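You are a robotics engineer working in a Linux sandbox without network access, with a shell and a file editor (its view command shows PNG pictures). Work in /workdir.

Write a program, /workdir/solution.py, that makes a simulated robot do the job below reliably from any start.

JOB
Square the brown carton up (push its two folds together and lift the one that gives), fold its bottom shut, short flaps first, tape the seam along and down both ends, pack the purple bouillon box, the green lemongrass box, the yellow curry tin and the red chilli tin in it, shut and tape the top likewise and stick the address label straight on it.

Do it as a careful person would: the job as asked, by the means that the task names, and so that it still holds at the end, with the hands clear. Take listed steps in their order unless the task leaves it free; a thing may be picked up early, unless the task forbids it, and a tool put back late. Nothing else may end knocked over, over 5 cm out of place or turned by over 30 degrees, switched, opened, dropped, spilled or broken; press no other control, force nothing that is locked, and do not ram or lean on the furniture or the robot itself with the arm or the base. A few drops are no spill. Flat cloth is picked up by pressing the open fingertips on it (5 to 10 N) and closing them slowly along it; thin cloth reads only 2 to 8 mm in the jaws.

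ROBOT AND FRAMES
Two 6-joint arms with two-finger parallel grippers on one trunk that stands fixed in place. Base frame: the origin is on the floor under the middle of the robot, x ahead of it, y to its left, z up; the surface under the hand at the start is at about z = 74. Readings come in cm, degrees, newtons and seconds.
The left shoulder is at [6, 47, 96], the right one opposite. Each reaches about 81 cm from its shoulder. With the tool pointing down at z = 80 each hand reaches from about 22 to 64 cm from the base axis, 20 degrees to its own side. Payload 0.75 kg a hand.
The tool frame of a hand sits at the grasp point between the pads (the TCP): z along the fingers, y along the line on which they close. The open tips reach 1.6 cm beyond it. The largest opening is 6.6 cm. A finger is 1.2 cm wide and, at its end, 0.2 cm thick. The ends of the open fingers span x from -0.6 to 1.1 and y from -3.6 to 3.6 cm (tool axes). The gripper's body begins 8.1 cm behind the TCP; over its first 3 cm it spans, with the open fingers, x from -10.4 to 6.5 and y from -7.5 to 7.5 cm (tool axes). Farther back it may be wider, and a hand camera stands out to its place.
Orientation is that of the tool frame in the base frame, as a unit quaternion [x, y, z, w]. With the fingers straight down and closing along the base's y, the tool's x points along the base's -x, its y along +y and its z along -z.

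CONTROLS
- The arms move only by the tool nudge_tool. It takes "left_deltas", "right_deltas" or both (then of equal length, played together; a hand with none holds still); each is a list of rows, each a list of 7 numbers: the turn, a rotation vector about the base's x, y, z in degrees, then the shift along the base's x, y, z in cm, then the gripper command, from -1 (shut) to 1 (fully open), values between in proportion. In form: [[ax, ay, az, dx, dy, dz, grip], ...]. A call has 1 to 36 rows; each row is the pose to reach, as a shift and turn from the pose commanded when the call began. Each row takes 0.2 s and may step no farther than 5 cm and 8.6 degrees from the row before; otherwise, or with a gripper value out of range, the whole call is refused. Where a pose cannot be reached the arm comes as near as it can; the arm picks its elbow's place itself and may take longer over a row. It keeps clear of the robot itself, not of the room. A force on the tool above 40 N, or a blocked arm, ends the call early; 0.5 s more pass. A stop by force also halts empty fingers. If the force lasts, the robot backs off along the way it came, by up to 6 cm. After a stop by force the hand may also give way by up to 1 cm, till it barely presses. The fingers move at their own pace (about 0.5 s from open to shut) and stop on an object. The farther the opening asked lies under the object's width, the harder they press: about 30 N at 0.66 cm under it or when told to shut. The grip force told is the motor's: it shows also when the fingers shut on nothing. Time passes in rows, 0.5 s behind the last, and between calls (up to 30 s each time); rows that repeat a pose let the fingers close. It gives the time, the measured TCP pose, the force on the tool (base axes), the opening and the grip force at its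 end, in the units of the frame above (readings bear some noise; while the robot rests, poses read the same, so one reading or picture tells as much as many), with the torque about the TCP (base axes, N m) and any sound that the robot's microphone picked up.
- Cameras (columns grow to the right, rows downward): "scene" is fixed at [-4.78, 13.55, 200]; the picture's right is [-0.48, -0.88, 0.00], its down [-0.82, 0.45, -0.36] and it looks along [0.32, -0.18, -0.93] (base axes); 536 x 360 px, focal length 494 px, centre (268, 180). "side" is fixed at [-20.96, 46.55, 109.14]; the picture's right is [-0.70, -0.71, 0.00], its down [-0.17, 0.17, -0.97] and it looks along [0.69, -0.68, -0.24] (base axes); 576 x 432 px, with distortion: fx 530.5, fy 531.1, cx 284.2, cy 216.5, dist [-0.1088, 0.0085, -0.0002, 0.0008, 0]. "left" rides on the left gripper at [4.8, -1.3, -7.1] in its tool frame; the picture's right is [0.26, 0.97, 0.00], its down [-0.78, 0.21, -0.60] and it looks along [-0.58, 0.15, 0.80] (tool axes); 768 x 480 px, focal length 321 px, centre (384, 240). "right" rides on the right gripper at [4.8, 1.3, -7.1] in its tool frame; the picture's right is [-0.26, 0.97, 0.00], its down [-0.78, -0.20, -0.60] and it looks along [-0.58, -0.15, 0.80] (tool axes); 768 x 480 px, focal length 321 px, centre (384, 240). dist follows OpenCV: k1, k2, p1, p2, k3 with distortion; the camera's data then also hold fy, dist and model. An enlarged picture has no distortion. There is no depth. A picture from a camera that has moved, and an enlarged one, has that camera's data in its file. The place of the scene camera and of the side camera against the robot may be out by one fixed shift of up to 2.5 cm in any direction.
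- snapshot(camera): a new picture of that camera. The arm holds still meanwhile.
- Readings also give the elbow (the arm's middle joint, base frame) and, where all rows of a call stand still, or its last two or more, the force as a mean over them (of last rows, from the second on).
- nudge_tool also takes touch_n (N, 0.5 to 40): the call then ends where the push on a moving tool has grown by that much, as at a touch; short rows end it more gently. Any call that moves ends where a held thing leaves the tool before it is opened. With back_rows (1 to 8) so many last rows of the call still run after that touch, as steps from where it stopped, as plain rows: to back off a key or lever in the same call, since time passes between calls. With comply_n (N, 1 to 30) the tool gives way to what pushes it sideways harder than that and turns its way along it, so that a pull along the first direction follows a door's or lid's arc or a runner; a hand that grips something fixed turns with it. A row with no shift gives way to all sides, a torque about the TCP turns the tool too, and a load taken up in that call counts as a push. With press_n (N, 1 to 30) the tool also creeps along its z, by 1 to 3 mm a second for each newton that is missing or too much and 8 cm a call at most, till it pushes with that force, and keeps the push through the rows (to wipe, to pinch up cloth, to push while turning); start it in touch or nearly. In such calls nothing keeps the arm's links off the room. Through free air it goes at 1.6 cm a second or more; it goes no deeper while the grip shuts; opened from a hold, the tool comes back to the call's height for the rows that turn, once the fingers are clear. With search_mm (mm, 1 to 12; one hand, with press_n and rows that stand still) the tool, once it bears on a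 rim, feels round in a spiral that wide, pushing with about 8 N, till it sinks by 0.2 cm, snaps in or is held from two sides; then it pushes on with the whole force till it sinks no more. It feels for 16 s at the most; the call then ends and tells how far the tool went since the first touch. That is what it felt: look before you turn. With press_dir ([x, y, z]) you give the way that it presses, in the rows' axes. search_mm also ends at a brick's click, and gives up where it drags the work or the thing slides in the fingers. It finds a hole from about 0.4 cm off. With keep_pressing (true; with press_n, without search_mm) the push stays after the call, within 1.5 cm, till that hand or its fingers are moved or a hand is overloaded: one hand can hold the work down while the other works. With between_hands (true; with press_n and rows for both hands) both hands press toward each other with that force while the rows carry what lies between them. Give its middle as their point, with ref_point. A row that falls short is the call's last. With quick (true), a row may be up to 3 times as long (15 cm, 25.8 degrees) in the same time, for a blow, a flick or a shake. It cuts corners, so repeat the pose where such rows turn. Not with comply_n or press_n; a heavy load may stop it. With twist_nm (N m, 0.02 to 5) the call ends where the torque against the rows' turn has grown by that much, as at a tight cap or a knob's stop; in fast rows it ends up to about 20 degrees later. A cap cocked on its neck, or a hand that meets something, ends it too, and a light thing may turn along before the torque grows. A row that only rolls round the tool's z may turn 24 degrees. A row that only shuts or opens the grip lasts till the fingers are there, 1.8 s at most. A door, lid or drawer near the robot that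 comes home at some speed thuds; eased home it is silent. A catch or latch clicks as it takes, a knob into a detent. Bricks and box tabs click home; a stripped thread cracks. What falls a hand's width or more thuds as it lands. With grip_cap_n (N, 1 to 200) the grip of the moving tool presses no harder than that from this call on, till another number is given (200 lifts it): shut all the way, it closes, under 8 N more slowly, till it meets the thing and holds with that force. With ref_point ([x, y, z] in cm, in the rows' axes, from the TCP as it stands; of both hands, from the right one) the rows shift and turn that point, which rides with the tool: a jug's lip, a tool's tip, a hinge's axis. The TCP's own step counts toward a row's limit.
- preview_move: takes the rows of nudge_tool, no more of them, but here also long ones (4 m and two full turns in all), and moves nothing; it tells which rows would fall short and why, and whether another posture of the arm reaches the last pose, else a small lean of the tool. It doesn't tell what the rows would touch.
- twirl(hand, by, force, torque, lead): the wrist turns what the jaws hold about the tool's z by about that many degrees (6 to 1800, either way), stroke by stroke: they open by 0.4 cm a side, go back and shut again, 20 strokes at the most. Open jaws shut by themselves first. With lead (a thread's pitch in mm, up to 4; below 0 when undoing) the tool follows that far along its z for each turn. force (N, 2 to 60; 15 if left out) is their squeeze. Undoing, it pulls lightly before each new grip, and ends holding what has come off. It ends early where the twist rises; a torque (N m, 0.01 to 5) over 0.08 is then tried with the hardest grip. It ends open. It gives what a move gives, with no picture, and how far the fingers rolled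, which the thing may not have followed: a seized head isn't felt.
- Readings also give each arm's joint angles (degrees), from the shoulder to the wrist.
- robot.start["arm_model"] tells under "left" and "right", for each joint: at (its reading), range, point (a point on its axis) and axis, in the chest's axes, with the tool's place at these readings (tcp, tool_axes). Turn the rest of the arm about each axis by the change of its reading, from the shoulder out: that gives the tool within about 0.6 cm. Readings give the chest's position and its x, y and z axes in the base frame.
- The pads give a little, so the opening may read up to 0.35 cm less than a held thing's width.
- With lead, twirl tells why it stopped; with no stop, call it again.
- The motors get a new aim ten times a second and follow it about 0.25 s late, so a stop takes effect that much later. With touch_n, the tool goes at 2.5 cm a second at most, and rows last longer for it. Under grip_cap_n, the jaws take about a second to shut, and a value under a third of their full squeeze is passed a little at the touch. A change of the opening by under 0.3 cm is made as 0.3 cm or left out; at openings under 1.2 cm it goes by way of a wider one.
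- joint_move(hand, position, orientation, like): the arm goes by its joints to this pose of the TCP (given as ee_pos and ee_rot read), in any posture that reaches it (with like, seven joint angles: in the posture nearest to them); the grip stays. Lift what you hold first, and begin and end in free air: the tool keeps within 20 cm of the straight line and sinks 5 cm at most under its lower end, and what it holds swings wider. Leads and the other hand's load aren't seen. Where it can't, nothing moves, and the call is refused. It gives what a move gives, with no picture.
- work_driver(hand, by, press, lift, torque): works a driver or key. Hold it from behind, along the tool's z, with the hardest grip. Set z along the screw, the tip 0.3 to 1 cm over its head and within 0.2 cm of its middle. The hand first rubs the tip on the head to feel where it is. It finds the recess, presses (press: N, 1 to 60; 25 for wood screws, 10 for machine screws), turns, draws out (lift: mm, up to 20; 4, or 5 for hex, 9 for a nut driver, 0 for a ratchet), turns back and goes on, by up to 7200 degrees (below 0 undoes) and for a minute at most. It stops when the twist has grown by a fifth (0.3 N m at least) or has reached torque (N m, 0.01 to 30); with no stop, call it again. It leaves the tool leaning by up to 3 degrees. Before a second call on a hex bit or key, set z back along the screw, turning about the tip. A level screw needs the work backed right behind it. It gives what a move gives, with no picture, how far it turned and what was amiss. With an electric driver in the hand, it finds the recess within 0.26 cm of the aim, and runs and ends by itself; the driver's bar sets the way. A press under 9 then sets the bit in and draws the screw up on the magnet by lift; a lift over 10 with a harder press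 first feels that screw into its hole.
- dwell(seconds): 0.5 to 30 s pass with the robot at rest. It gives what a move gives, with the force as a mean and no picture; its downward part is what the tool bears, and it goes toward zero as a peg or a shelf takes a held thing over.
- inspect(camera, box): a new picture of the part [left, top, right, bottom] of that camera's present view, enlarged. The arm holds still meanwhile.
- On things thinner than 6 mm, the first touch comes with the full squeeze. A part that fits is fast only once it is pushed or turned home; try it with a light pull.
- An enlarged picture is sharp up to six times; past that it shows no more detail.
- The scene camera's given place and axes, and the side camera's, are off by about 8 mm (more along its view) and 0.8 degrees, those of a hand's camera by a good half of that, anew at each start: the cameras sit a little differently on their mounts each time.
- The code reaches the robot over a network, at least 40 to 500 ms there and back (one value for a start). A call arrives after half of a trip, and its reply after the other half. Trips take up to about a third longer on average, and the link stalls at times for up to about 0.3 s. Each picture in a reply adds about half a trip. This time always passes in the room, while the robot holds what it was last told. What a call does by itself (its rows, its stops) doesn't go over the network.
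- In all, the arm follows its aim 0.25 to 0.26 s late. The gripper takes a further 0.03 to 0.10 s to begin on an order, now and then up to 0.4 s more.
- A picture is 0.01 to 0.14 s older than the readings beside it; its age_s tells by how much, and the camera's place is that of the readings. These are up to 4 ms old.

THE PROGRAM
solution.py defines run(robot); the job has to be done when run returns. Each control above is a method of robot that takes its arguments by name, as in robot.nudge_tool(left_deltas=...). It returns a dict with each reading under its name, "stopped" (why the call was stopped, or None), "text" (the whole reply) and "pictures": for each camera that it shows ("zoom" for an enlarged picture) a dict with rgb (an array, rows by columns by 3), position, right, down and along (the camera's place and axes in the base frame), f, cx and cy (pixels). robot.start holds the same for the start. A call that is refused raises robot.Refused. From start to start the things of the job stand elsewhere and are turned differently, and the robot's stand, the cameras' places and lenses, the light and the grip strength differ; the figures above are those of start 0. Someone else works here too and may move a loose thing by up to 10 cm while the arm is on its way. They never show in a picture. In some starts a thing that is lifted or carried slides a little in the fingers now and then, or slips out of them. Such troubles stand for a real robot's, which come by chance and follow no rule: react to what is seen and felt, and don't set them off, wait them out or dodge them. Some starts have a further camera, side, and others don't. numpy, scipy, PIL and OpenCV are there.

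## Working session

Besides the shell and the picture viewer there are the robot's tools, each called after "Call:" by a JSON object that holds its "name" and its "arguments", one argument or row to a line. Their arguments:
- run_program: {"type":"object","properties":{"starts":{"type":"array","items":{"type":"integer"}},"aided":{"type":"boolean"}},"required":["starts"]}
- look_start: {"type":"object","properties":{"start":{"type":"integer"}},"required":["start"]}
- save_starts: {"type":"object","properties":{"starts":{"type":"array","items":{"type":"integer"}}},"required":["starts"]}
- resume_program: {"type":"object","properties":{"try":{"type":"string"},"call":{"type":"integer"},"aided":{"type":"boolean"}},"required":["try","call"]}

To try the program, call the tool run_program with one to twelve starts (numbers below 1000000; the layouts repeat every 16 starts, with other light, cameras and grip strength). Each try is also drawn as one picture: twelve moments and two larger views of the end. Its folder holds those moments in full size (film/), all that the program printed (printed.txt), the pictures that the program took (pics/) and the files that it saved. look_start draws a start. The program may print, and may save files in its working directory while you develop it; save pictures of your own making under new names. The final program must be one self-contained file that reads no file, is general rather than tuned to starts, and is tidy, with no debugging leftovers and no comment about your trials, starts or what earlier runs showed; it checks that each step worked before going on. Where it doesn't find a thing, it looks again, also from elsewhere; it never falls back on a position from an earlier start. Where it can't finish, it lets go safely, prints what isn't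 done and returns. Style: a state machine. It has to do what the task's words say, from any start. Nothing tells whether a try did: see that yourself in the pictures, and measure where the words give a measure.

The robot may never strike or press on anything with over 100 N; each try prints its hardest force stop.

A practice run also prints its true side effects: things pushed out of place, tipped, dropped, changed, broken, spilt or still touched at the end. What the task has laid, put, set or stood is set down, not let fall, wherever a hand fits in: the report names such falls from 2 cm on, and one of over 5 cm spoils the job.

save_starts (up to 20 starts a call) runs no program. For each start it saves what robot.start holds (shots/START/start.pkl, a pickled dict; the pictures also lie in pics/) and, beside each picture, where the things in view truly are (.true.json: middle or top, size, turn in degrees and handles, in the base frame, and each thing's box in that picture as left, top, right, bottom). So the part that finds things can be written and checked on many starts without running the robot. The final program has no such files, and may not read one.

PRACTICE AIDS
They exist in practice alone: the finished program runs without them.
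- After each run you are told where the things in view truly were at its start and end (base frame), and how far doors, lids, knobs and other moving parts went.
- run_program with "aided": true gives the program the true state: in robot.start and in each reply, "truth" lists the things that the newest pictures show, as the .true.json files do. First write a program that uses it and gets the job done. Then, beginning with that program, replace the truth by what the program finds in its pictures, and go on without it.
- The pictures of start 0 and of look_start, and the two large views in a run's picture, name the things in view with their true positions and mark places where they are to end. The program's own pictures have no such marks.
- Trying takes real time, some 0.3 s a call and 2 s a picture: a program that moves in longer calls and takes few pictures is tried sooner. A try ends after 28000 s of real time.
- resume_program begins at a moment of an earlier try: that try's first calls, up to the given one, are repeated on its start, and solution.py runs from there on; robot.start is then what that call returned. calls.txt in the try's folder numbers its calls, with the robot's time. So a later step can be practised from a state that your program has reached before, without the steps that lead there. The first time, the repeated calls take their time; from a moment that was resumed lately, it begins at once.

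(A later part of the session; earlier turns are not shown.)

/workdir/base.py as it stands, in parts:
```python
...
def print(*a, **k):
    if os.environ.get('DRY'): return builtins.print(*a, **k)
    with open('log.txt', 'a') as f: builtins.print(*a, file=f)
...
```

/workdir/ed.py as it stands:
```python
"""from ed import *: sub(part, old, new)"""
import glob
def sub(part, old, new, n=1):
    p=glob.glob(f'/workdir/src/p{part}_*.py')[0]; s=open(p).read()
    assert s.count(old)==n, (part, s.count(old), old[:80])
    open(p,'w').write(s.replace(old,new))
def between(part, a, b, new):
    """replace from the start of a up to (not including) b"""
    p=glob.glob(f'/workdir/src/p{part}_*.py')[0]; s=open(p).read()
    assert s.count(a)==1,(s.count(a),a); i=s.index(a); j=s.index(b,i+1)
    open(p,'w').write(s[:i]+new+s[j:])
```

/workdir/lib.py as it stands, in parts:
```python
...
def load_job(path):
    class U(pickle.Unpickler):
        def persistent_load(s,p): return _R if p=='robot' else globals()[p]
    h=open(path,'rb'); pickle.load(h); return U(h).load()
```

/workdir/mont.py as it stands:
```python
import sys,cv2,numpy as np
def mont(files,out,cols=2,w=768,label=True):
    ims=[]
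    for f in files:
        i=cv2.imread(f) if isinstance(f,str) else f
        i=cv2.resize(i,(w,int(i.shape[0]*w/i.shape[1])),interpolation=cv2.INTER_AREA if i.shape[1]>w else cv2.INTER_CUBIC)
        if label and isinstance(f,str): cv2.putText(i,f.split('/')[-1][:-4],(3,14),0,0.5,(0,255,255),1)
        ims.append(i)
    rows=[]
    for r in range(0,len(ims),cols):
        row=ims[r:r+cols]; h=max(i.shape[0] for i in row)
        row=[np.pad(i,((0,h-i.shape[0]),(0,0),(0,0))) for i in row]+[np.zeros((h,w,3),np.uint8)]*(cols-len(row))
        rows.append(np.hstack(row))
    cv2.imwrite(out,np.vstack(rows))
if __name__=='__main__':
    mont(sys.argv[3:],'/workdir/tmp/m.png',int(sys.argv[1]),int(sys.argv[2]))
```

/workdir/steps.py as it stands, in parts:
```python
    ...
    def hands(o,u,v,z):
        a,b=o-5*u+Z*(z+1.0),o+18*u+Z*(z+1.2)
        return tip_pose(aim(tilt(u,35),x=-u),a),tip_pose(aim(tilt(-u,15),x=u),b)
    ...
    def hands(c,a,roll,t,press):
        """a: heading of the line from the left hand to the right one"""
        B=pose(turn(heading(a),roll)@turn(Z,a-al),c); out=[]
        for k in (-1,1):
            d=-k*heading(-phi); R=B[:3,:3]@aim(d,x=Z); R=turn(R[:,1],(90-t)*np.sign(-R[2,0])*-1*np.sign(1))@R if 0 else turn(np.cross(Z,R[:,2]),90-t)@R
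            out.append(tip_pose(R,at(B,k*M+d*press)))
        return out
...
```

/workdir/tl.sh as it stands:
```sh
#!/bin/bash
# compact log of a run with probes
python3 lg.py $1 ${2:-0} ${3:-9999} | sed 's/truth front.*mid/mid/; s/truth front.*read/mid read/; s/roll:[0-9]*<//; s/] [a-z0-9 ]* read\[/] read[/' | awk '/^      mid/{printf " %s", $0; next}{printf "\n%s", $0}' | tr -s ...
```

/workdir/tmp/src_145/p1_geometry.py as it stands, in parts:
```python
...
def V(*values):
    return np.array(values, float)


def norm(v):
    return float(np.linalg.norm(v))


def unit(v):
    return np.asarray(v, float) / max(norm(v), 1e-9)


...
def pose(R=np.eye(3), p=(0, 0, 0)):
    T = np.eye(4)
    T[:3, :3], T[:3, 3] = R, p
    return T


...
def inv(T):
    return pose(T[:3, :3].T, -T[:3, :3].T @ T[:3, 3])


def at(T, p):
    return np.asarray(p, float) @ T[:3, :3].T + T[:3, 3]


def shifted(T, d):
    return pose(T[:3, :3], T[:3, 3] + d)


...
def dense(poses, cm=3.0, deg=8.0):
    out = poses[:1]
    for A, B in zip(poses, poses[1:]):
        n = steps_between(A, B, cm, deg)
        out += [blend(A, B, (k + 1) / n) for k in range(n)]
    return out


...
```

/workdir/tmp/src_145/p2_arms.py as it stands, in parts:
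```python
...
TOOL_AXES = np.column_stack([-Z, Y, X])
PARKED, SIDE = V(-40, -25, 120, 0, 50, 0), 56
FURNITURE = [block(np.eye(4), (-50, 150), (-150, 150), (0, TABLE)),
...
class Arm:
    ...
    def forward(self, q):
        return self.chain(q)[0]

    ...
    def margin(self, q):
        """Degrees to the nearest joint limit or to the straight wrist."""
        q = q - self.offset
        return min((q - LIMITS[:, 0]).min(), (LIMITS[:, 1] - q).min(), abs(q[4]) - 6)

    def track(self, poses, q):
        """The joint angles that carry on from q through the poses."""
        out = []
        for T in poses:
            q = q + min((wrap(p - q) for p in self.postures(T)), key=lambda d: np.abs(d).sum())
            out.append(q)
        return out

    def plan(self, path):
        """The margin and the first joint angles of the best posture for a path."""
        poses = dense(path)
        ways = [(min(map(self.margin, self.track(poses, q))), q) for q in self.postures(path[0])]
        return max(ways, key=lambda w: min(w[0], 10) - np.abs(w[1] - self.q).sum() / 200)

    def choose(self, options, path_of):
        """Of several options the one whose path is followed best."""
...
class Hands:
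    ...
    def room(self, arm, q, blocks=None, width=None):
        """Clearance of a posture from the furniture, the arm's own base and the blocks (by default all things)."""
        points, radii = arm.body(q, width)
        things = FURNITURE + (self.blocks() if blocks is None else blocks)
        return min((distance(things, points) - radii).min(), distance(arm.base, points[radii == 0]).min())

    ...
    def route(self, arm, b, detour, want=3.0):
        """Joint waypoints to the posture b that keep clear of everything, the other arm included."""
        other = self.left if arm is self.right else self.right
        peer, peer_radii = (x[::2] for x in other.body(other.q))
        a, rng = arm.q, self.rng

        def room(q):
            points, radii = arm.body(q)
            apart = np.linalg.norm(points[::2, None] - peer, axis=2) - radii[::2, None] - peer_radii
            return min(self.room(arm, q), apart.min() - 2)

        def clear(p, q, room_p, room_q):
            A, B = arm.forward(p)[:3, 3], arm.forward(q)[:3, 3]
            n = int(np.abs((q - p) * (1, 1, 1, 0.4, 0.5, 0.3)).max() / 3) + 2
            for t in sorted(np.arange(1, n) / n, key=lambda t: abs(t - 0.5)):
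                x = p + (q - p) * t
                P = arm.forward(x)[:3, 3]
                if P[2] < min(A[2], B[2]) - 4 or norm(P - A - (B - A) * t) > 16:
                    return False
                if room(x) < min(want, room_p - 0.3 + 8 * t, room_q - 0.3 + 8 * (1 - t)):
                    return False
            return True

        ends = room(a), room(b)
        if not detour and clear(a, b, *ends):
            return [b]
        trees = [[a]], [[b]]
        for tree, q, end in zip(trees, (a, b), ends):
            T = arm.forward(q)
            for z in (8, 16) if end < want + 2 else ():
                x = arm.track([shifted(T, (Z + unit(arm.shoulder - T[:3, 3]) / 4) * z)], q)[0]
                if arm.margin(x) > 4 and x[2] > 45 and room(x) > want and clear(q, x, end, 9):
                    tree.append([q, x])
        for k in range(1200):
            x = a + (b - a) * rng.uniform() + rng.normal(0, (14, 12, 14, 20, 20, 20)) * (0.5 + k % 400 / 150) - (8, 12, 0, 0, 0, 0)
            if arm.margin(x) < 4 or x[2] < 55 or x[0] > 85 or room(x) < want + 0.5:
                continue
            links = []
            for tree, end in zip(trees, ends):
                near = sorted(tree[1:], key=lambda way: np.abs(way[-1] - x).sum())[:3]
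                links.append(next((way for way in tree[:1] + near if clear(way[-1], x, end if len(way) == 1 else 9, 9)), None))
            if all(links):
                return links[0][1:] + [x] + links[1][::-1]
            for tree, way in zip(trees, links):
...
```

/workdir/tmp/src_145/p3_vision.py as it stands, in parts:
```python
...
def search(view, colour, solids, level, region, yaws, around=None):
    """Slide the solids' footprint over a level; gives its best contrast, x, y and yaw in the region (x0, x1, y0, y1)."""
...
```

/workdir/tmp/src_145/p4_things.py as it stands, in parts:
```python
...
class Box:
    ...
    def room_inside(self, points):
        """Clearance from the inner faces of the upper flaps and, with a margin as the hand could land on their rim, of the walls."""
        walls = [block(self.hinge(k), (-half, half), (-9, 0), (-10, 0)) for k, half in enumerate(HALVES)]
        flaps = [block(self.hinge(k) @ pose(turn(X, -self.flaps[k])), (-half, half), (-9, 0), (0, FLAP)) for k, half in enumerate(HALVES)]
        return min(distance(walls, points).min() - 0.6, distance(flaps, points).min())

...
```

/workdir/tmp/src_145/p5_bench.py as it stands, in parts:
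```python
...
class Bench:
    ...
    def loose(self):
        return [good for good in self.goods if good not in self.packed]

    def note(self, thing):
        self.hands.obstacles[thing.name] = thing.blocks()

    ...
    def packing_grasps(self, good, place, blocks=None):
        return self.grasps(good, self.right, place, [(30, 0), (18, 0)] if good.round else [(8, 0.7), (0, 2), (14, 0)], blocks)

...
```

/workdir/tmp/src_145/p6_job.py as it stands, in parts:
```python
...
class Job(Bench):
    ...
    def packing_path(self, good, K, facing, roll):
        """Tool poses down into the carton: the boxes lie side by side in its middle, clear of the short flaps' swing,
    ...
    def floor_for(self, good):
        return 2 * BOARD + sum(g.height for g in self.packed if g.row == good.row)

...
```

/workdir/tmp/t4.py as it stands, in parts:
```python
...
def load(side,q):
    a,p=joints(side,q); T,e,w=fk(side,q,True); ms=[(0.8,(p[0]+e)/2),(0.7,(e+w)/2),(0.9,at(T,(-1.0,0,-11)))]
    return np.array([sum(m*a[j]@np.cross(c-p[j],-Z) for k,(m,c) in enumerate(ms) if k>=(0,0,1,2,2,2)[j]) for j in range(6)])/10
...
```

```bash
cd /workdir && ./tl.sh 145_start128 538 575 230; grep -n "def pack" -A62 src/p6_job.py
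```

```text
145_start128
 fit 539_121 green share 0.94 n 48 x[43.4 -22.8 135.9] sd 0.07 | box [43.4, -22.5, 76.4] 136.0 t0
== pack at call 538 t 836 cpu 34
 fit 541_122 card share 0.85 n 278 x[45.6 -20. -45.1 91.4 -27.9 0. -22. 0. 89.7 90. 90. 90. ] sd 0.04
 truth front[50.8 -14.3 79.2] yaw -45.0 tilt 90 
 fit 544_123 yellow share 0.96 n 52 x[44.1 7.4 -0. ] sd 0.07 | tin [43.9, 7.6, 75.9] -104.0 t0
 fit 545_124 red share 0.91 n 52 x[36.1 4.9 0. ] sd 0.07 | tin [35.8, 5.1, 75.8] -131.0 t0 | gun [50.5, -54.5, 76.9] -18.0 t0
546 842s take:1190<pack:2166 R1 tip[32.9 -69.5 104.8] lag[0.1 0 0 ] a0 F[1 -1 -3] w6.59
551 850s take:1192<pack:2166 R2 tip[44.1 7.3 79.6] lag[0 0.1 0.2] a1 F[-5 -9 3] w6.59
 fit 552_125 yellow share 0.83 n 43 x[44. 7.5 0. ] sd 0.08 | tin [43.9, 7.6, 75.9] -104.0 t0
553 852s take:1195<pack:2166 R2 tip[44.1 7.4 79.4] lag[-0.1 0.1 -0.1] a0 F[0 1 1] w6.59
554 853s take:1196<pack:2166 R2 tip[44 7.4 79.4] lag[-0.1 0.1 -0.1] a0 F[-2 -6 1] w6.59
555 855s take:1200<pack:2166 R4 tip[43.8 7.1 76.2] lag[0.1 0.4 0.3] a1 F[-2 -5 3] w6.59
556 856s take:1200<pack:2166 R2 tip[43.8 7.3 75.4] lag[0.1 0.2 0.2] a1 F[-6 -10 4] w6.59
557 858s take:1203<pack:2166 R4 tip[43.9 7.4 75.4] lag[0.1 0.1 0.2] a0 F[-6 -10 3] w5.07
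558 860s take:1211<pack:2166 R4 tip[43.8 7.5 80.9] lag[0.2 0 0.7] a1 F[2 2 -4] w5.07
562 868s pack:2175 joint R0 tip[70.8 -25 103.3] q[19 33 60 -1 34 -1] STOP stopped (right hand): the force on the tool passed its limit at 52 N (the readings are from after the stop); the commanded pose is now the measured one
 pack:2175 goto:378 travel:370 <genexpr>:370 <genexpr>:370 swing:365
 truth front[ 50.8 -14.3 79.2] yaw -45.0 tilt 90 b-27 f-24 r-0
!! pack: stopped (right hand): the force on the tool passed its limit at 52 N (the readings are from after the stop); the commanded pose is now the measured one
568 877s set_down:1227<let_go:1344 R6 tip[43.8 7.3 75.7] lag[0.1 0.1 -0.3] a0 F[-1 -1 2] w5.07
569 878s release:1220<let_go:1344 R2 tip[43.8 7.3 75.7] lag[0 0.1 -0.3] a0 F[-2 -3 2] w5.96
570 880s set_down:1231<let_go:1344 R4 tip[43.7 7.1 82.5] lag[0.1 0.2 -0.1] a0 F[3 2 -4] w5.96
571 881s clear:1331<let_go:1346 R2 tip[43.8 7.2 83 ] lag[-0.1 -0 -0.5] a0 F[6 10 -4] w6.59
572 884s clear:1334<let_go:1346 R8 tip[42.1 6 92.1] lag[0.1 -0.1 -0.1] a0 F[1 2 -4] w6.59
573 885s clear:1331<let_go:1346 L2 tip[33.2 70 105 ] lag[0 0.1 0 ] a0 F[4 2 -1] w6.59
== pack at call 575 t 889 cpu 36

858:    def packing_path(self, good, K, facing, roll):
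859-        """Tool poses down into the carton: the boxes lie side by side in its middle, clear of the short flaps' swing,
860-        and each tin stands on a box. The hand rolls to reach a side while its body stays between the flaps."""
861-        pitch = min(0, 15 - np.degrees(np.arccos(-K[2, 2])))
862-        path = []
863-        for z, share in ((19.5 - good.level, 0), (8, 0), (4, 1), (0, 1)):
864-            T = pose(turn(X, roll * good.row * share) @ turn(Z, facing) @ turn(Y, pitch) @ turn(Z, -bearing(K[:3, 0])))
865-            foot = V(0, (3.7 if good.round else 3.25) * good.row * share, good.level + z - at(T, good.hull)[:, 2].min())
866-            path.append(self.box.pose @ shifted(T, foot) @ K)
867-        return path
868-
869:    def pack(self):
870-        arm, box, good = self.right, self.box, self.loose[0]
871-        self.park(self.left, self.right)
872-        self.see_box()
873-        if self.find_inside(good, arm, glance=True):
874-            return 'pack' if self.loose else 'short_flaps'
875-        self.locate(self.loose, self.hands.arms)
876-        grasps = list(self.packing_grasps(good, good.place))
877-        if not grasps:
878-            self.bring_in_reach(good)
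879-            return 'pack'
880-        K = arm.choose(grasps, lambda K: [good.pose @ K])
881-        self.take(good, arm, K)
882-        good.level = self.floor_for(good)
883-
884-        def worth(how):
885-            path = self.packing_path(good, K, *how)
886-            hand = np.vstack([at(T, arm.shapes[round(good.width + 1)]) for T in dense(path, 1.5)])
887-            return box.room_inside(hand) - how[1] / 50 + min(arm.plan(path)[0], 5)
888-        try:
889-            how = max([(facing, roll) for facing in (0, 180) for roll in range(8, 21, 2)], key=worth)
890-            arm.goto(self.packing_path(good, K, *how))
891-            self.check_grip(good, arm)
892-            self.see_box(arm)
893-            path = self.packing_path(good, K, *how)
894-            arm.move(path[0])
895-            arm.settle(path[0], 1)
896-            bottom, path = path[-1][2, 3], [shifted(T, arm.lag) for T in path]
897-            arm.move(path[1], cm=2, carrying=True)
898-            arm.move(path[2:], cm=1.2, loaded=True, carrying=True)
899-            if arm.pose[2, 3] - bottom > 0.75:
900-                path[2:] = [shifted(T, box.pose[:3, 1] * 0.7 * good.row) for T in path[2:]]
901-                arm.move(path[2:], cm=1.2, loaded=True, carrying=True)
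902-        finally:
903-            good.level = 0.0
904-        self.release(good, arm)
905-        arm.move(path[2::-1], cm=2, loaded=True)
906-        if not self.find_inside(good, arm):
907-            raise Trouble(f'the {good.name} is not in the carton')
908-        return 'pack' if self.loose else 'short_flaps'
909-
910-    def floor_for(self, good):
911-        return 2 * BOARD + sum(g.height for g in self.packed if g.row == good.row)
912-
913-    def find_inside(self, good, arm, glance=False):
914-        """Look into the carton for a good; one that is found there counts as packed."""
915-        x, y = self.box.state[:2]
916-        target = V(x, y, TABLE + 3)
917-        view = self.eyes.scene(self.box.points) if glance else self.peek(arm, target, [Z * 31 + heading(a) * 2 for a in (0, 180)])
918-        good.level = self.floor_for(good)
919-        place = good.seek(view, (x - 10, x + 10, y - 10, y + 10))
920-        if place is None or (np.abs(at(inv(self.box.pose), V(*place[:2], 0))[:2]) > (10, 6.5)).any():
921-            good.level = 0.0
922-            return False
923-        good.place = place
924-        good.fit([view], place)
925-        self.hands.obstacles.pop(good.name, None)
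926-        self.packed.append(good)
927-        self.done = 3 if self.loose else 4
928-        return True
929-
930-    # The label
931-
```

```bash
cd /workdir && ls runs/145_start128/ | grep -v "^f[0-9]\|^job" | head; ls runs/145_start128/film runs/145_start128/pics | head -30; sed -n 556,564p runs/145_start128/calls.txt | cut -c1-420; python3 mont.py 3 640 runs/145_start128/f564_trouble_left.jpg runs/145_start128/f565_trouble_right.jpg runs/145_start128/film.png
```

```text
box_190.pkl
box_191.pkl
box_195.pkl
box_203.pkl
box_212.pkl
box_216.pkl
box_224.pkl
box_233.pkl
box_239.pkl
box_245.pkl
runs/145_start128/film:
00_0s.png
01_62s.png
02_103s.png
03_177s.png
04_260s.png
05_457s.png
06_562s.png
07_719s.png
08_838s.png
09_990s.png
10_1153s.png
11_1287s.png

runs/145_start128/pics:
000_left.json
000_left.png
000_right.json
000_right.png
000_scene.json
000_scene.png
000_side.json
000_side.png
004_scene.json
004_scene.png
005_zoom.json
005_zoom.png
008_left.json
008_left.png
012_left.json
556 855.9 s nudge_tool
557 858.2 s nudge_tool
558 859.8 s nudge_tool
559 862.4 s joint_move
560 864.8 s joint_move
561 866.4 s joint_move
562 867.9 s joint_move
563 868.2 s inspect
564 868.6 s snapshot
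```

View /workdir/tmp/m.png

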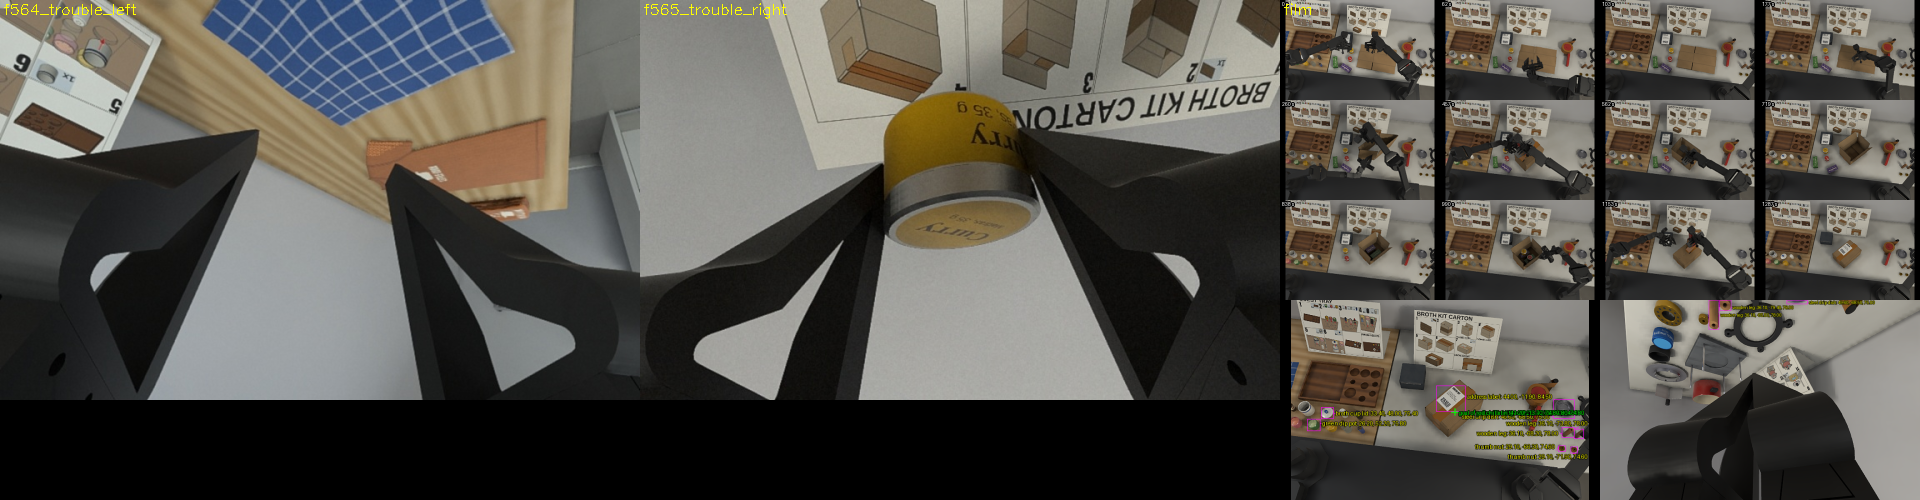

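```bash
cd /workdir; python3 mont.py 3 640 runs/145_start128/pics/004_scene.png runs/145_start120/pics/004_scene.png runs/145_start125/pics/004_scene.png runs/145_start128/pics/000_side.png runs/145_start128/film/08_838s.png runs/145_start134/pics/004_scene.png; ls shots | head -30
```

```text
0
1
10
11
12
13
14
15
2
3
4
5
6
7
8
9[ WARN:0@0.023] global loadsave.cpp:275 findDecoder imread_('runs/145_start120/pics/004_scene.png'): can't open/read file: check file path/integrity
Traceback (most recent call last):
  File "/workdir/mont.py", line 16, in <module>
    mont(sys.argv[3:],'/workdir/tmp/m.png',int(sys.argv[1]),int(sys.argv[2]))
    ~~~~^^^^^^^^^^^^^^^^^^^^^^^^^^^^^^^^^^^^^^^^^^^^^^^^^^^^^^^^^^^^^^^^^^^^^
  File "/workdir/mont.py", line 6, in mont
    i=cv2.resize(i,(w,int(i.shape[0]*w/i.shape[1])),interpolation=cv2.INTER_AREA if i.shape[1]>w else cv2.INTER_CUBIC)
                          ^^^^^^^
AttributeError: 'NoneType' object has no attribute 'shape'
```

View /workdir/tmp/m.png

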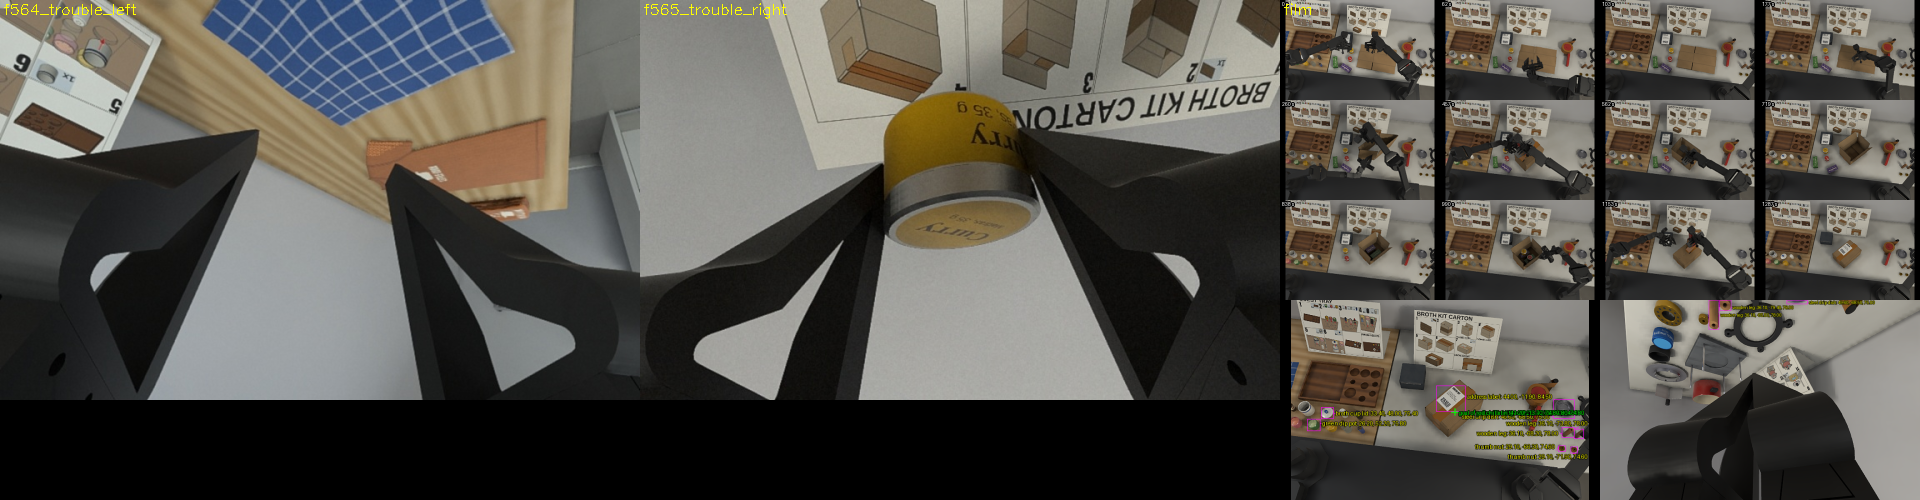

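```bash
cd /workdir && python3 mont.py 2 960 runs/145_start128/pics/004_scene.png runs/145_start128/pics/000_side.png runs/145_start128/film/08_838s.png runs/145_start120/pics/000_scene.png; cat runs/145_start128/pics/004_scene.json | head -c 700; echo; cat runs/145_start128/pics/000_side.json | head -c 900; grep -n "^559\|^56[012]" runs/145_start128/log.txt | cut -c1-300
```

```text
{"position": [-12.14, -13.69, 200.11], "right": [0.121, -0.9927, 0.0], "down": [-0.9011, -0.1098, -0.4194], "along": [0.4163, 0.0507, -0.9078], "f": 494.5, "cx": 268.0, "cy": 180.0, "age_s": 0.097}
{"position": [21.01, -87.96, 123.95], "right": [0.9757, -0.2191, 0.0], "down": [-0.1005, -0.4473, -0.8887], "along": [0.1947, 0.8671, -0.4584], "f": 499.3, "cx": 284.2, "cy": 216.5, "fy": 499.8, "dist": [-0.1088, 0.0085, -0.0002, 0.0008, 0], "model": "radial", "age_s": 0.09}761:559 862s pack:2175 joint R0 tip[12 1.4 98.5] q[84 28 62 -2 91 19]
762:560 865s pack:2175 joint R0 tip[38.1 13.6 105.4] q[61 29 67 6 22 5]
763:561 866s pack:2175 joint R0 tip[66 -10.3 94.8] q[32 39 67 -2 18 18]
764:562 868s pack:2175 joint R0 tip[70.8 -25 103.3] q[19 33 60 -1 34 -1] STOP stopped (right hand): the force on the tool passed its limit at 52 N (the readings are from after the stop); the commanded pose is now the measured one
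```

View /workdir/tmp/m.png

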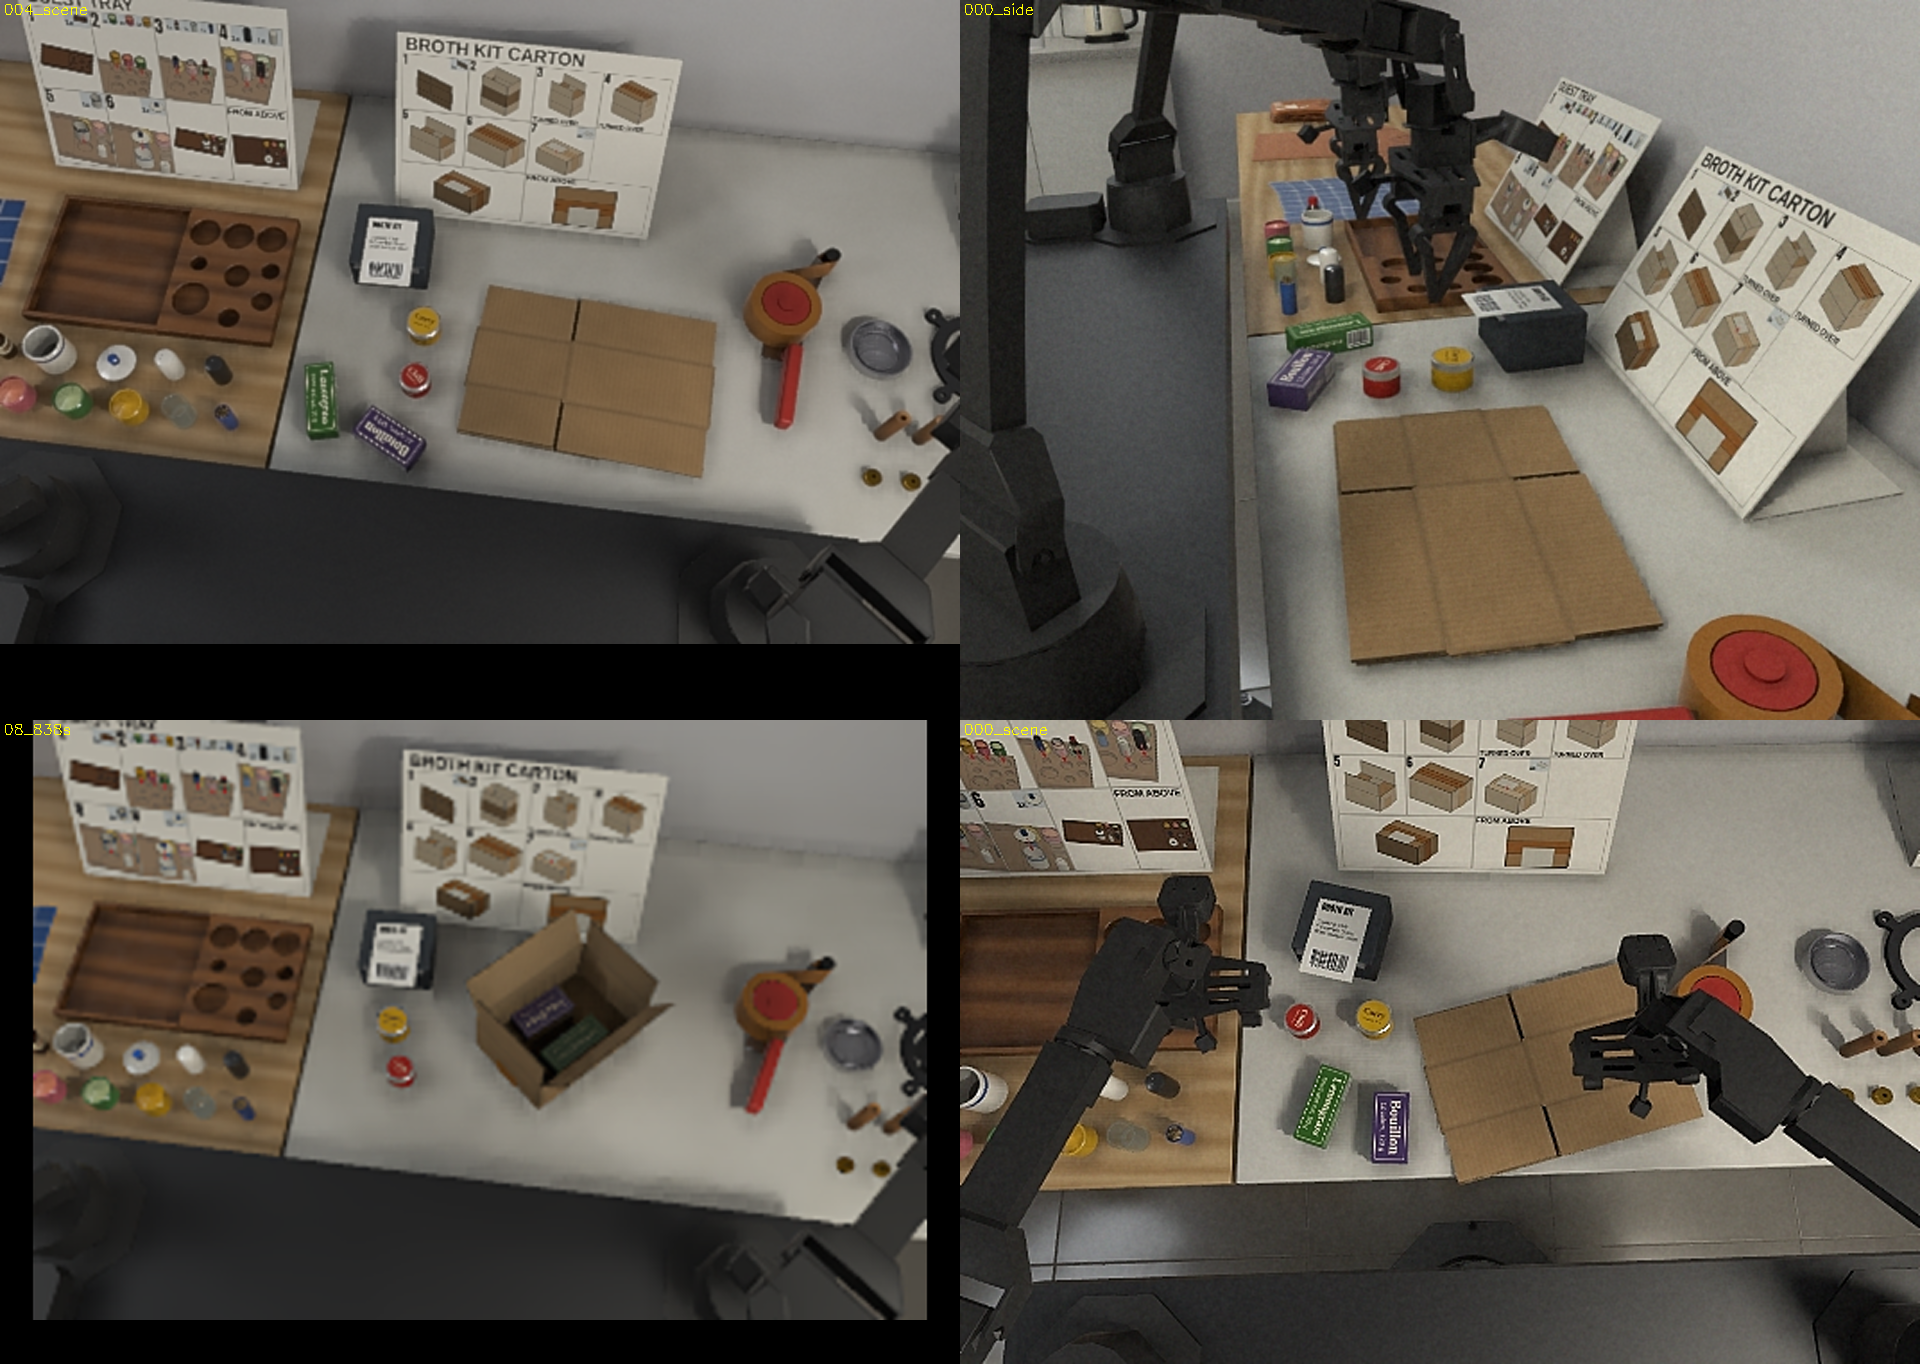

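```bash
cd /workdir && cat > tmp/tri.py <<'EOF'
import json,numpy as np,cv2
def ray(j,u,v):
    c=json.load(open(j)); x=(u-c['cx'])/c['f']; y=(v-c['cy'])/c.get('fy',c['f'])
    if 'dist' in c:
        x,y=cv2.undistortPoints(np.array([[[x,y]]]),np.eye(3),np.array(c['dist'],float))[0,0]
    d=np.array(c['right'])*x+np.array(c['down'])*y+np.array(c['along']); return np.array(c['position']),d/np.linalg.norm(d)
S='runs/145_start128/pics/004_scene.json'; D='runs/145_start128/pics/000_side.json'; k=536/960; m=576/960
onz=lambda r,z=74: r[0]+r[1]*(z-r[0][2])/r[1][2]
def tri(a,b):
    t=np.linalg.lstsq(np.c_[a[1],-b[1]],b[0]-a[0],rcond=None)[0]; return a[0]+a[1]*t[0],b[0]+b[1]*t[1]
print('foot',onz(ray(S,648*k,238*k)),onz(ray(D,785*m,517*m)))
print('top left',tri(ray(S,399*k,33*k),ray(D,745*m,147*m)))
print('wall',onz(ray(S,800*k,140*k)),'near',onz(ray(S,500*k,497*k)))
print('other board foot',onz(ray(S,298*k,188*k)))
S='runs/145_start120/pics/000_scene.json'
print('120 foot',onz(ray(S,647*k,152*k)),'wall',onz(ray(S,800*k,25*k)),'near',onz(ray(S,600*k,455*k)), 'tray',onz(ray(S,255*k,330*k)),onz(ray(S,280*k,400*k)))
EOF
python3 tmp/tri.py; grep -h " joint R0" runs/1[34]*/log.txt | python3 -c "
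import sys,re,numpy as np
rows=[]
for l in sys.stdin:
    m=re.search(r'tip\[(.*?)\] q\[(.*?)\]',l)
    if m: rows.append([float(x) for x in (m.group(1)+' '+m.group(2)).split()]+['STOP' in l])
r=np.array(rows); print(len(r)); print(r[r[:,0]>67].round()[:60]); print(r[r[:,-1]>0].round())
"
```

```text
foot [ 64.1663722  -32.16533739  74.        ] [ 64.5339216  -32.45920007  74.        ]
top left (array([79.02973675,  9.42157079, 99.67550007]), array([79.20412634,  9.35260482, 99.81793261]))
wall [ 86.97291265 -57.49958802  74.        ] near [ 18.59267453 -12.84511764  74.        ]
other board foot [66.76286953 26.8478152  74.        ]
120 foot [ 73.99546328 -18.22085202  74.        ] wall [ 95.93469926 -45.77683561  74.        ] near [27.7267584  -6.94925391 74.        ] tray [47.74843112 42.0973763  74.        ] [37.29692681 38.11996118 74.        ]
5033
[[  69.  -54.   81.   -2.   57.   44.  -14.   66. -135.    0.]
 [  71.  -52.   81.    1.   51.   59.  -22.   46.   82.    0.]
 [  72.  -53.   81.   -1.   58.   44.  -15.   56.   80.    0.]
 [  68.  -32.  108.   12.   22.   69.    8.   37.  -12.    0.]
 [  69.  -53.   82.  -11.   43.   77.   37.   30.   49.    0.]
 [  69.  -51.   82.  -10.   43.   77.   37.   31. -146.    0.]
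 [  69.  -49.   82.   -8.   43.   76.   38.   32. -148.    0.]
 [  69.  -49.   82.   -8.   44.   75.   38.   33. -149.    0.]
 [  69.  -47.   82.   -7.   44.   74.   38.   35. -150.    0.]
 [  69.  -46.   82.   -6.   45.   73.   39.   36. -152.    0.]
 [  68.  -54.   81.   -6.   51.   56.   -2.   55.    7.    0.]
 [  72.  -46.   85.    1.   53.   45.    0.   58.  -55.    0.]
 [  69.  -51.   81.    0.   56.   45.  -13.   64.   40.    0.]
 [  70.  -39.   82.   -3.   52.   60.   40.   49.  -54.    0.]
 [  74.  -40.   82.   -2.   58.   48.   34.   49.  -41.    0.]
 [  71.  -25.  103.   19.   33.   60.   -1.   34.   -1.    1.]]
[[ 71. -25. 103.  19.  33.  60.  -1.  34.  -1.   1.]]
```

```bash
cd /workdir && cat lib.py; ls runs/145_start128/job_* | tail -14; grep -h " joint R0" runs/14[15]*/log.txt | awk '{print $1,$3}' | python3 -c "
import sys,collections
prev=None;run=0;C=collections.Counter()
for l in sys.stdin:
    n,w=l.split(); n=int(n)
    if prev and n==prev[0]+1 and w==prev[1]: run+=1
    else:
        if prev and run>=4: C[(prev[1],run)]+=1
        run=1
    prev=(n,w)
for k,v in sorted(C.items()): print(k,v)
"
```

```text
"""exec the parts into one namespace: from lib import *"""
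import glob,os,sys,pickle,json,time
for _f in sorted(glob.glob('/workdir/src/p*.py')): exec(compile(open(_f).read(),_f,'exec'),globals())
np.set_printoptions(precision=2,suppress=True,linewidth=170)
def load_pic(path):
    p=json.load(open(path.replace('.png','.json'))); p={k:(np.array(v,float) if isinstance(v,list) else v) for k,v in p.items()}
    p['rgb']=cv2.imread(path)[...,::-1].copy(); return p
def drawn(view,solids,colour=None):
    im=np.ascontiguousarray(view.rgb[...,::-1]); S=view.local(np.array(solids))
    for uv,W in view.outlines(S).values(): cv2.polylines(im,[np.round(uv*8).astype(np.int32)],True,(255,200,0),1,cv2.LINE_AA,3)
    r=colour and view.rim(S)
    if r:
        st=np.maximum(r[4],.9); f,g,h=find_edges(view.tint(colour),view.hidden(colour),r[2],r[3]*st[:,None],5); hit=g&(np.abs(f*st/r[4])<2.5)
        for p,a,b in zip(r[2],hit,h):
            if a or not b: cv2.circle(im,tuple(np.round(p).astype(int).tolist()),2,(0,255,0) if a else (0,0,255),-1)
    return im
class _R:
    start={}; Refused=KeyError
def load_job(path):
    class U(pickle.Unpickler):
        def persistent_load(s,p): return _R if p=='robot' else globals()[p]
    h=open(path,'rb'); pickle.load(h); return U(h).load()
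runs/145_start128/job_522.4_turn_over.pkl
runs/145_start128/job_552.2_open_top.pkl
runs/145_start128/job_610.6_pack.pkl
runs/145_start128/job_671.0_pack.pkl
runs/145_start128/job_697.9_pack.pkl
runs/145_start128/job_714.7_pack.pkl
runs/145_start128/job_758.7_pack.pkl
runs/145_start128/job_793.7_pack.pkl
runs/145_start128/job_835.7_pack.pkl
runs/145_start128/job_888.9_pack.pkl
runs/145_start128/job_933.8_pack.pkl
runs/145_start128/job_978.0_short_flaps.pkl
runs/145_start128/job_98.7_make_room.pkl
runs/145_start128/job_98.7_take_stock.pkl
('long_flaps:1708', 4) 3
('long_flaps:1708', 5) 3
('long_flaps:1708', 8) 1
('long_flaps:1720', 4) 4
('long_flaps:1720', 5) 1
('pack:2117', 4) 9
('pack:2117', 5) 2
('pack:2117', 6) 2
('pack:2175', 4) 5
('pack:2175', 5) 1
('pack:2175', 6) 1
('pack:2175', 8) 1
('pinch_flap:1577<open_top:2068', 4) 2
('pinch_flap:1587<long_flaps:1717', 4) 1
('take:1187<pack:2108', 4) 9
('take:1187<pack:2108', 5) 3
('take:1187<pack:2108', 6) 1
('take:1187<pack:2108', 8) 1
('take:1191<make_room:1472', 4) 1
('take:1191<pack:2166', 4) 14
('turn_over:2111', 4) 1
```

```bash
cd /workdir && cat > tmp/rt.py <<'EOF'
from lib import *
job=load_job('runs/145_start128/job_835.7_pack.pkl'); self=job; arm=job.right; box=job.box; good=job.loose[0]
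good.place=V(44,7.5,0); job.note(good)
K=arm.choose(list(job.packing_grasps(good,good.place)),lambda K:[good.pose@K])
T=good.pose@K
q=arm.plan([shifted(T,Z*6),T])[1]; arm.reading=q-arm.offset; arm.width=5.07; arm.held=at(inv(K),good.hull); del job.hands.obstacles[good.name]
good.level=job.floor_for(good)
def worth(how):
    path = self.packing_path(good, K, *how)
    hand = np.vstack([at(T, arm.shapes[round(good.width + 1)]) for T in dense(path, 1.5)])
    return box.room_inside(hand) - how[1] / 50 + min(arm.plan(path)[0], 5)
how = max([(facing, roll) for facing in (0, 180) for roll in range(8, 21, 2)], key=worth)
b=arm.plan(self.packing_path(good,K,*how))[1]
print(q,b,job.hands.room(arm,q),job.hands.room(arm,b))
for z in (8,16):
    T=arm.forward(q); x=arm.track([shifted(T,(Z+unit(arm.shoulder-T[:3,3])/4)*z)],q)[0]; print(x,job.hands.room(arm,x))
for k in range(8):
    t=time.time(); w=job.hands.route(arm,b,False); print(round(time.time()-t,1),[arm.forward(x)[:3,3].round().tolist() for x in w])
EOF
PYTHONPATH=.:$PYTHONPATH python3 tmp/rt.py
```

```text
[ 57.99  52.94  55.08 -12.86  43.93  25.05] [  28.16   27.66   69.03   14.35   87.83 -108.01] 1.8526730797333855 1.9799927013023577
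[ 58.09  42.43  58.5  -11.54  50.88  23.14] 4.997111660922354
[ 58.19  35.13  55.41 -10.27  61.11  20.89] 9.039104691283125
0.3 [[23.0, 8.0, 95.0], [53.0, -10.0, 99.0], [56.0, -15.0, 101.0], [53.0, -15.0, 102.0], [44.0, -21.0, 105.0], [46.0, -20.0, 97.0]]
0.7 [[37.0, 13.0, 109.0], [65.0, -11.0, 97.0], [67.0, -31.0, 120.0], [46.0, -20.0, 97.0]]
0.1 [[34.0, 3.0, 99.0], [53.0, -1.0, 104.0], [52.0, -11.0, 108.0], [46.0, -20.0, 97.0]]
0.7 [[16.0, -5.0, 126.0], [46.0, -20.0, 97.0]]
0.2 [[34.0, 16.0, 87.0], [42.0, 3.0, 93.0], [52.0, -1.0, 103.0], [44.0, -21.0, 105.0], [46.0, -20.0, 97.0]]
0.5 [[29.0, 11.0, 106.0], [48.0, -9.0, 105.0], [54.0, -13.0, 107.0], [57.0, -14.0, 100.0], [49.0, -25.0, 106.0], [46.0, -20.0, 97.0]]
0.4 [[25.0, 16.0, 99.0], [42.0, 0.0, 96.0], [52.0, 2.0, 108.0], [50.0, -6.0, 99.0], [52.0, -23.0, 99.0], [50.0, -11.0, 104.0], [56.0, -23.0, 104.0], [53.0, -31.0, 105.0], [46.0, -20.0, 97.0]]
0.7 [[32.0, -10.0, 121.0], [46.0, -20.0, 97.0]]
```

```bash
cd /workdir && python3 - <<'EOF'
from ed import *
sub(2,"def clear(p, q, room_p, room_q):","def clear(p, q, room_p, room_q, want=want):")
sub(2,"room(x) > want and clear(q, x, end, 9):","room(x) > want and clear(q, x, end, 9, min(want, end - 0.2)):")
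sub(2,"if arm.margin(x) < 4 or x[2] < 55 or x[0] > 85 or room(x) < want + 0.5:","if arm.margin(x) < 4 or x[2] < 55 or x[0] > 85 or arm.forward(x)[0, 3] > FAR or room(x) < want + 0.5:")
sub(2,"PARKED, SIDE = V(-40, -25, 120, 0, 50, 0), 56","PARKED, SIDE, FAR = V(-40, -25, 120, 0, 50, 0), 56, 58")
sub(2,'"""Joint waypoints to the posture b that keep clear of everything, the other arm included."""','"""Joint waypoints to the posture b that keep clear of everything, the other arm and the back of the table included."""')
EOF
PYTHONPATH=.:$PYTHONPATH python3 tmp/rt.py
```

```text
[ 57.99  52.94  55.08 -12.86  43.93  25.05] [  28.16   27.66   69.03   14.35   87.83 -108.01] 1.8526730797333855 1.9799927013023577
[ 58.09  42.43  58.5  -11.54  50.88  23.14] 4.997111660922354
[ 58.19  35.13  55.41 -10.27  61.11  20.89] 9.039104691283125
0.1 [[41.0, 4.0, 99.0], [53.0, -15.0, 102.0], [44.0, -21.0, 105.0], [46.0, -20.0, 97.0]]
0.1 [[41.0, 4.0, 99.0], [56.0, -15.0, 101.0], [44.0, -21.0, 105.0], [46.0, -20.0, 97.0]]
0.1 [[41.0, 4.0, 99.0], [56.0, -22.0, 100.0], [44.0, -21.0, 105.0], [46.0, -20.0, 97.0]]
0.0 [[41.0, 4.0, 99.0], [53.0, -10.0, 99.0], [44.0, -21.0, 105.0], [46.0, -20.0, 97.0]]
0.1 [[41.0, 4.0, 99.0], [55.0, -20.0, 102.0], [44.0, -21.0, 105.0], [46.0, -20.0, 97.0]]
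0.0 [[41.0, 4.0, 99.0], [47.0, -4.0, 99.0], [44.0, -21.0, 105.0], [46.0, -20.0, 97.0]]
0.1 [[41.0, 4.0, 99.0], [54.0, -27.0, 114.0], [46.0, -20.0, 97.0]]
0.0 [[41.0, 4.0, 99.0], [51.0, -33.0, 111.0], [46.0, -20.0, 97.0]]
```

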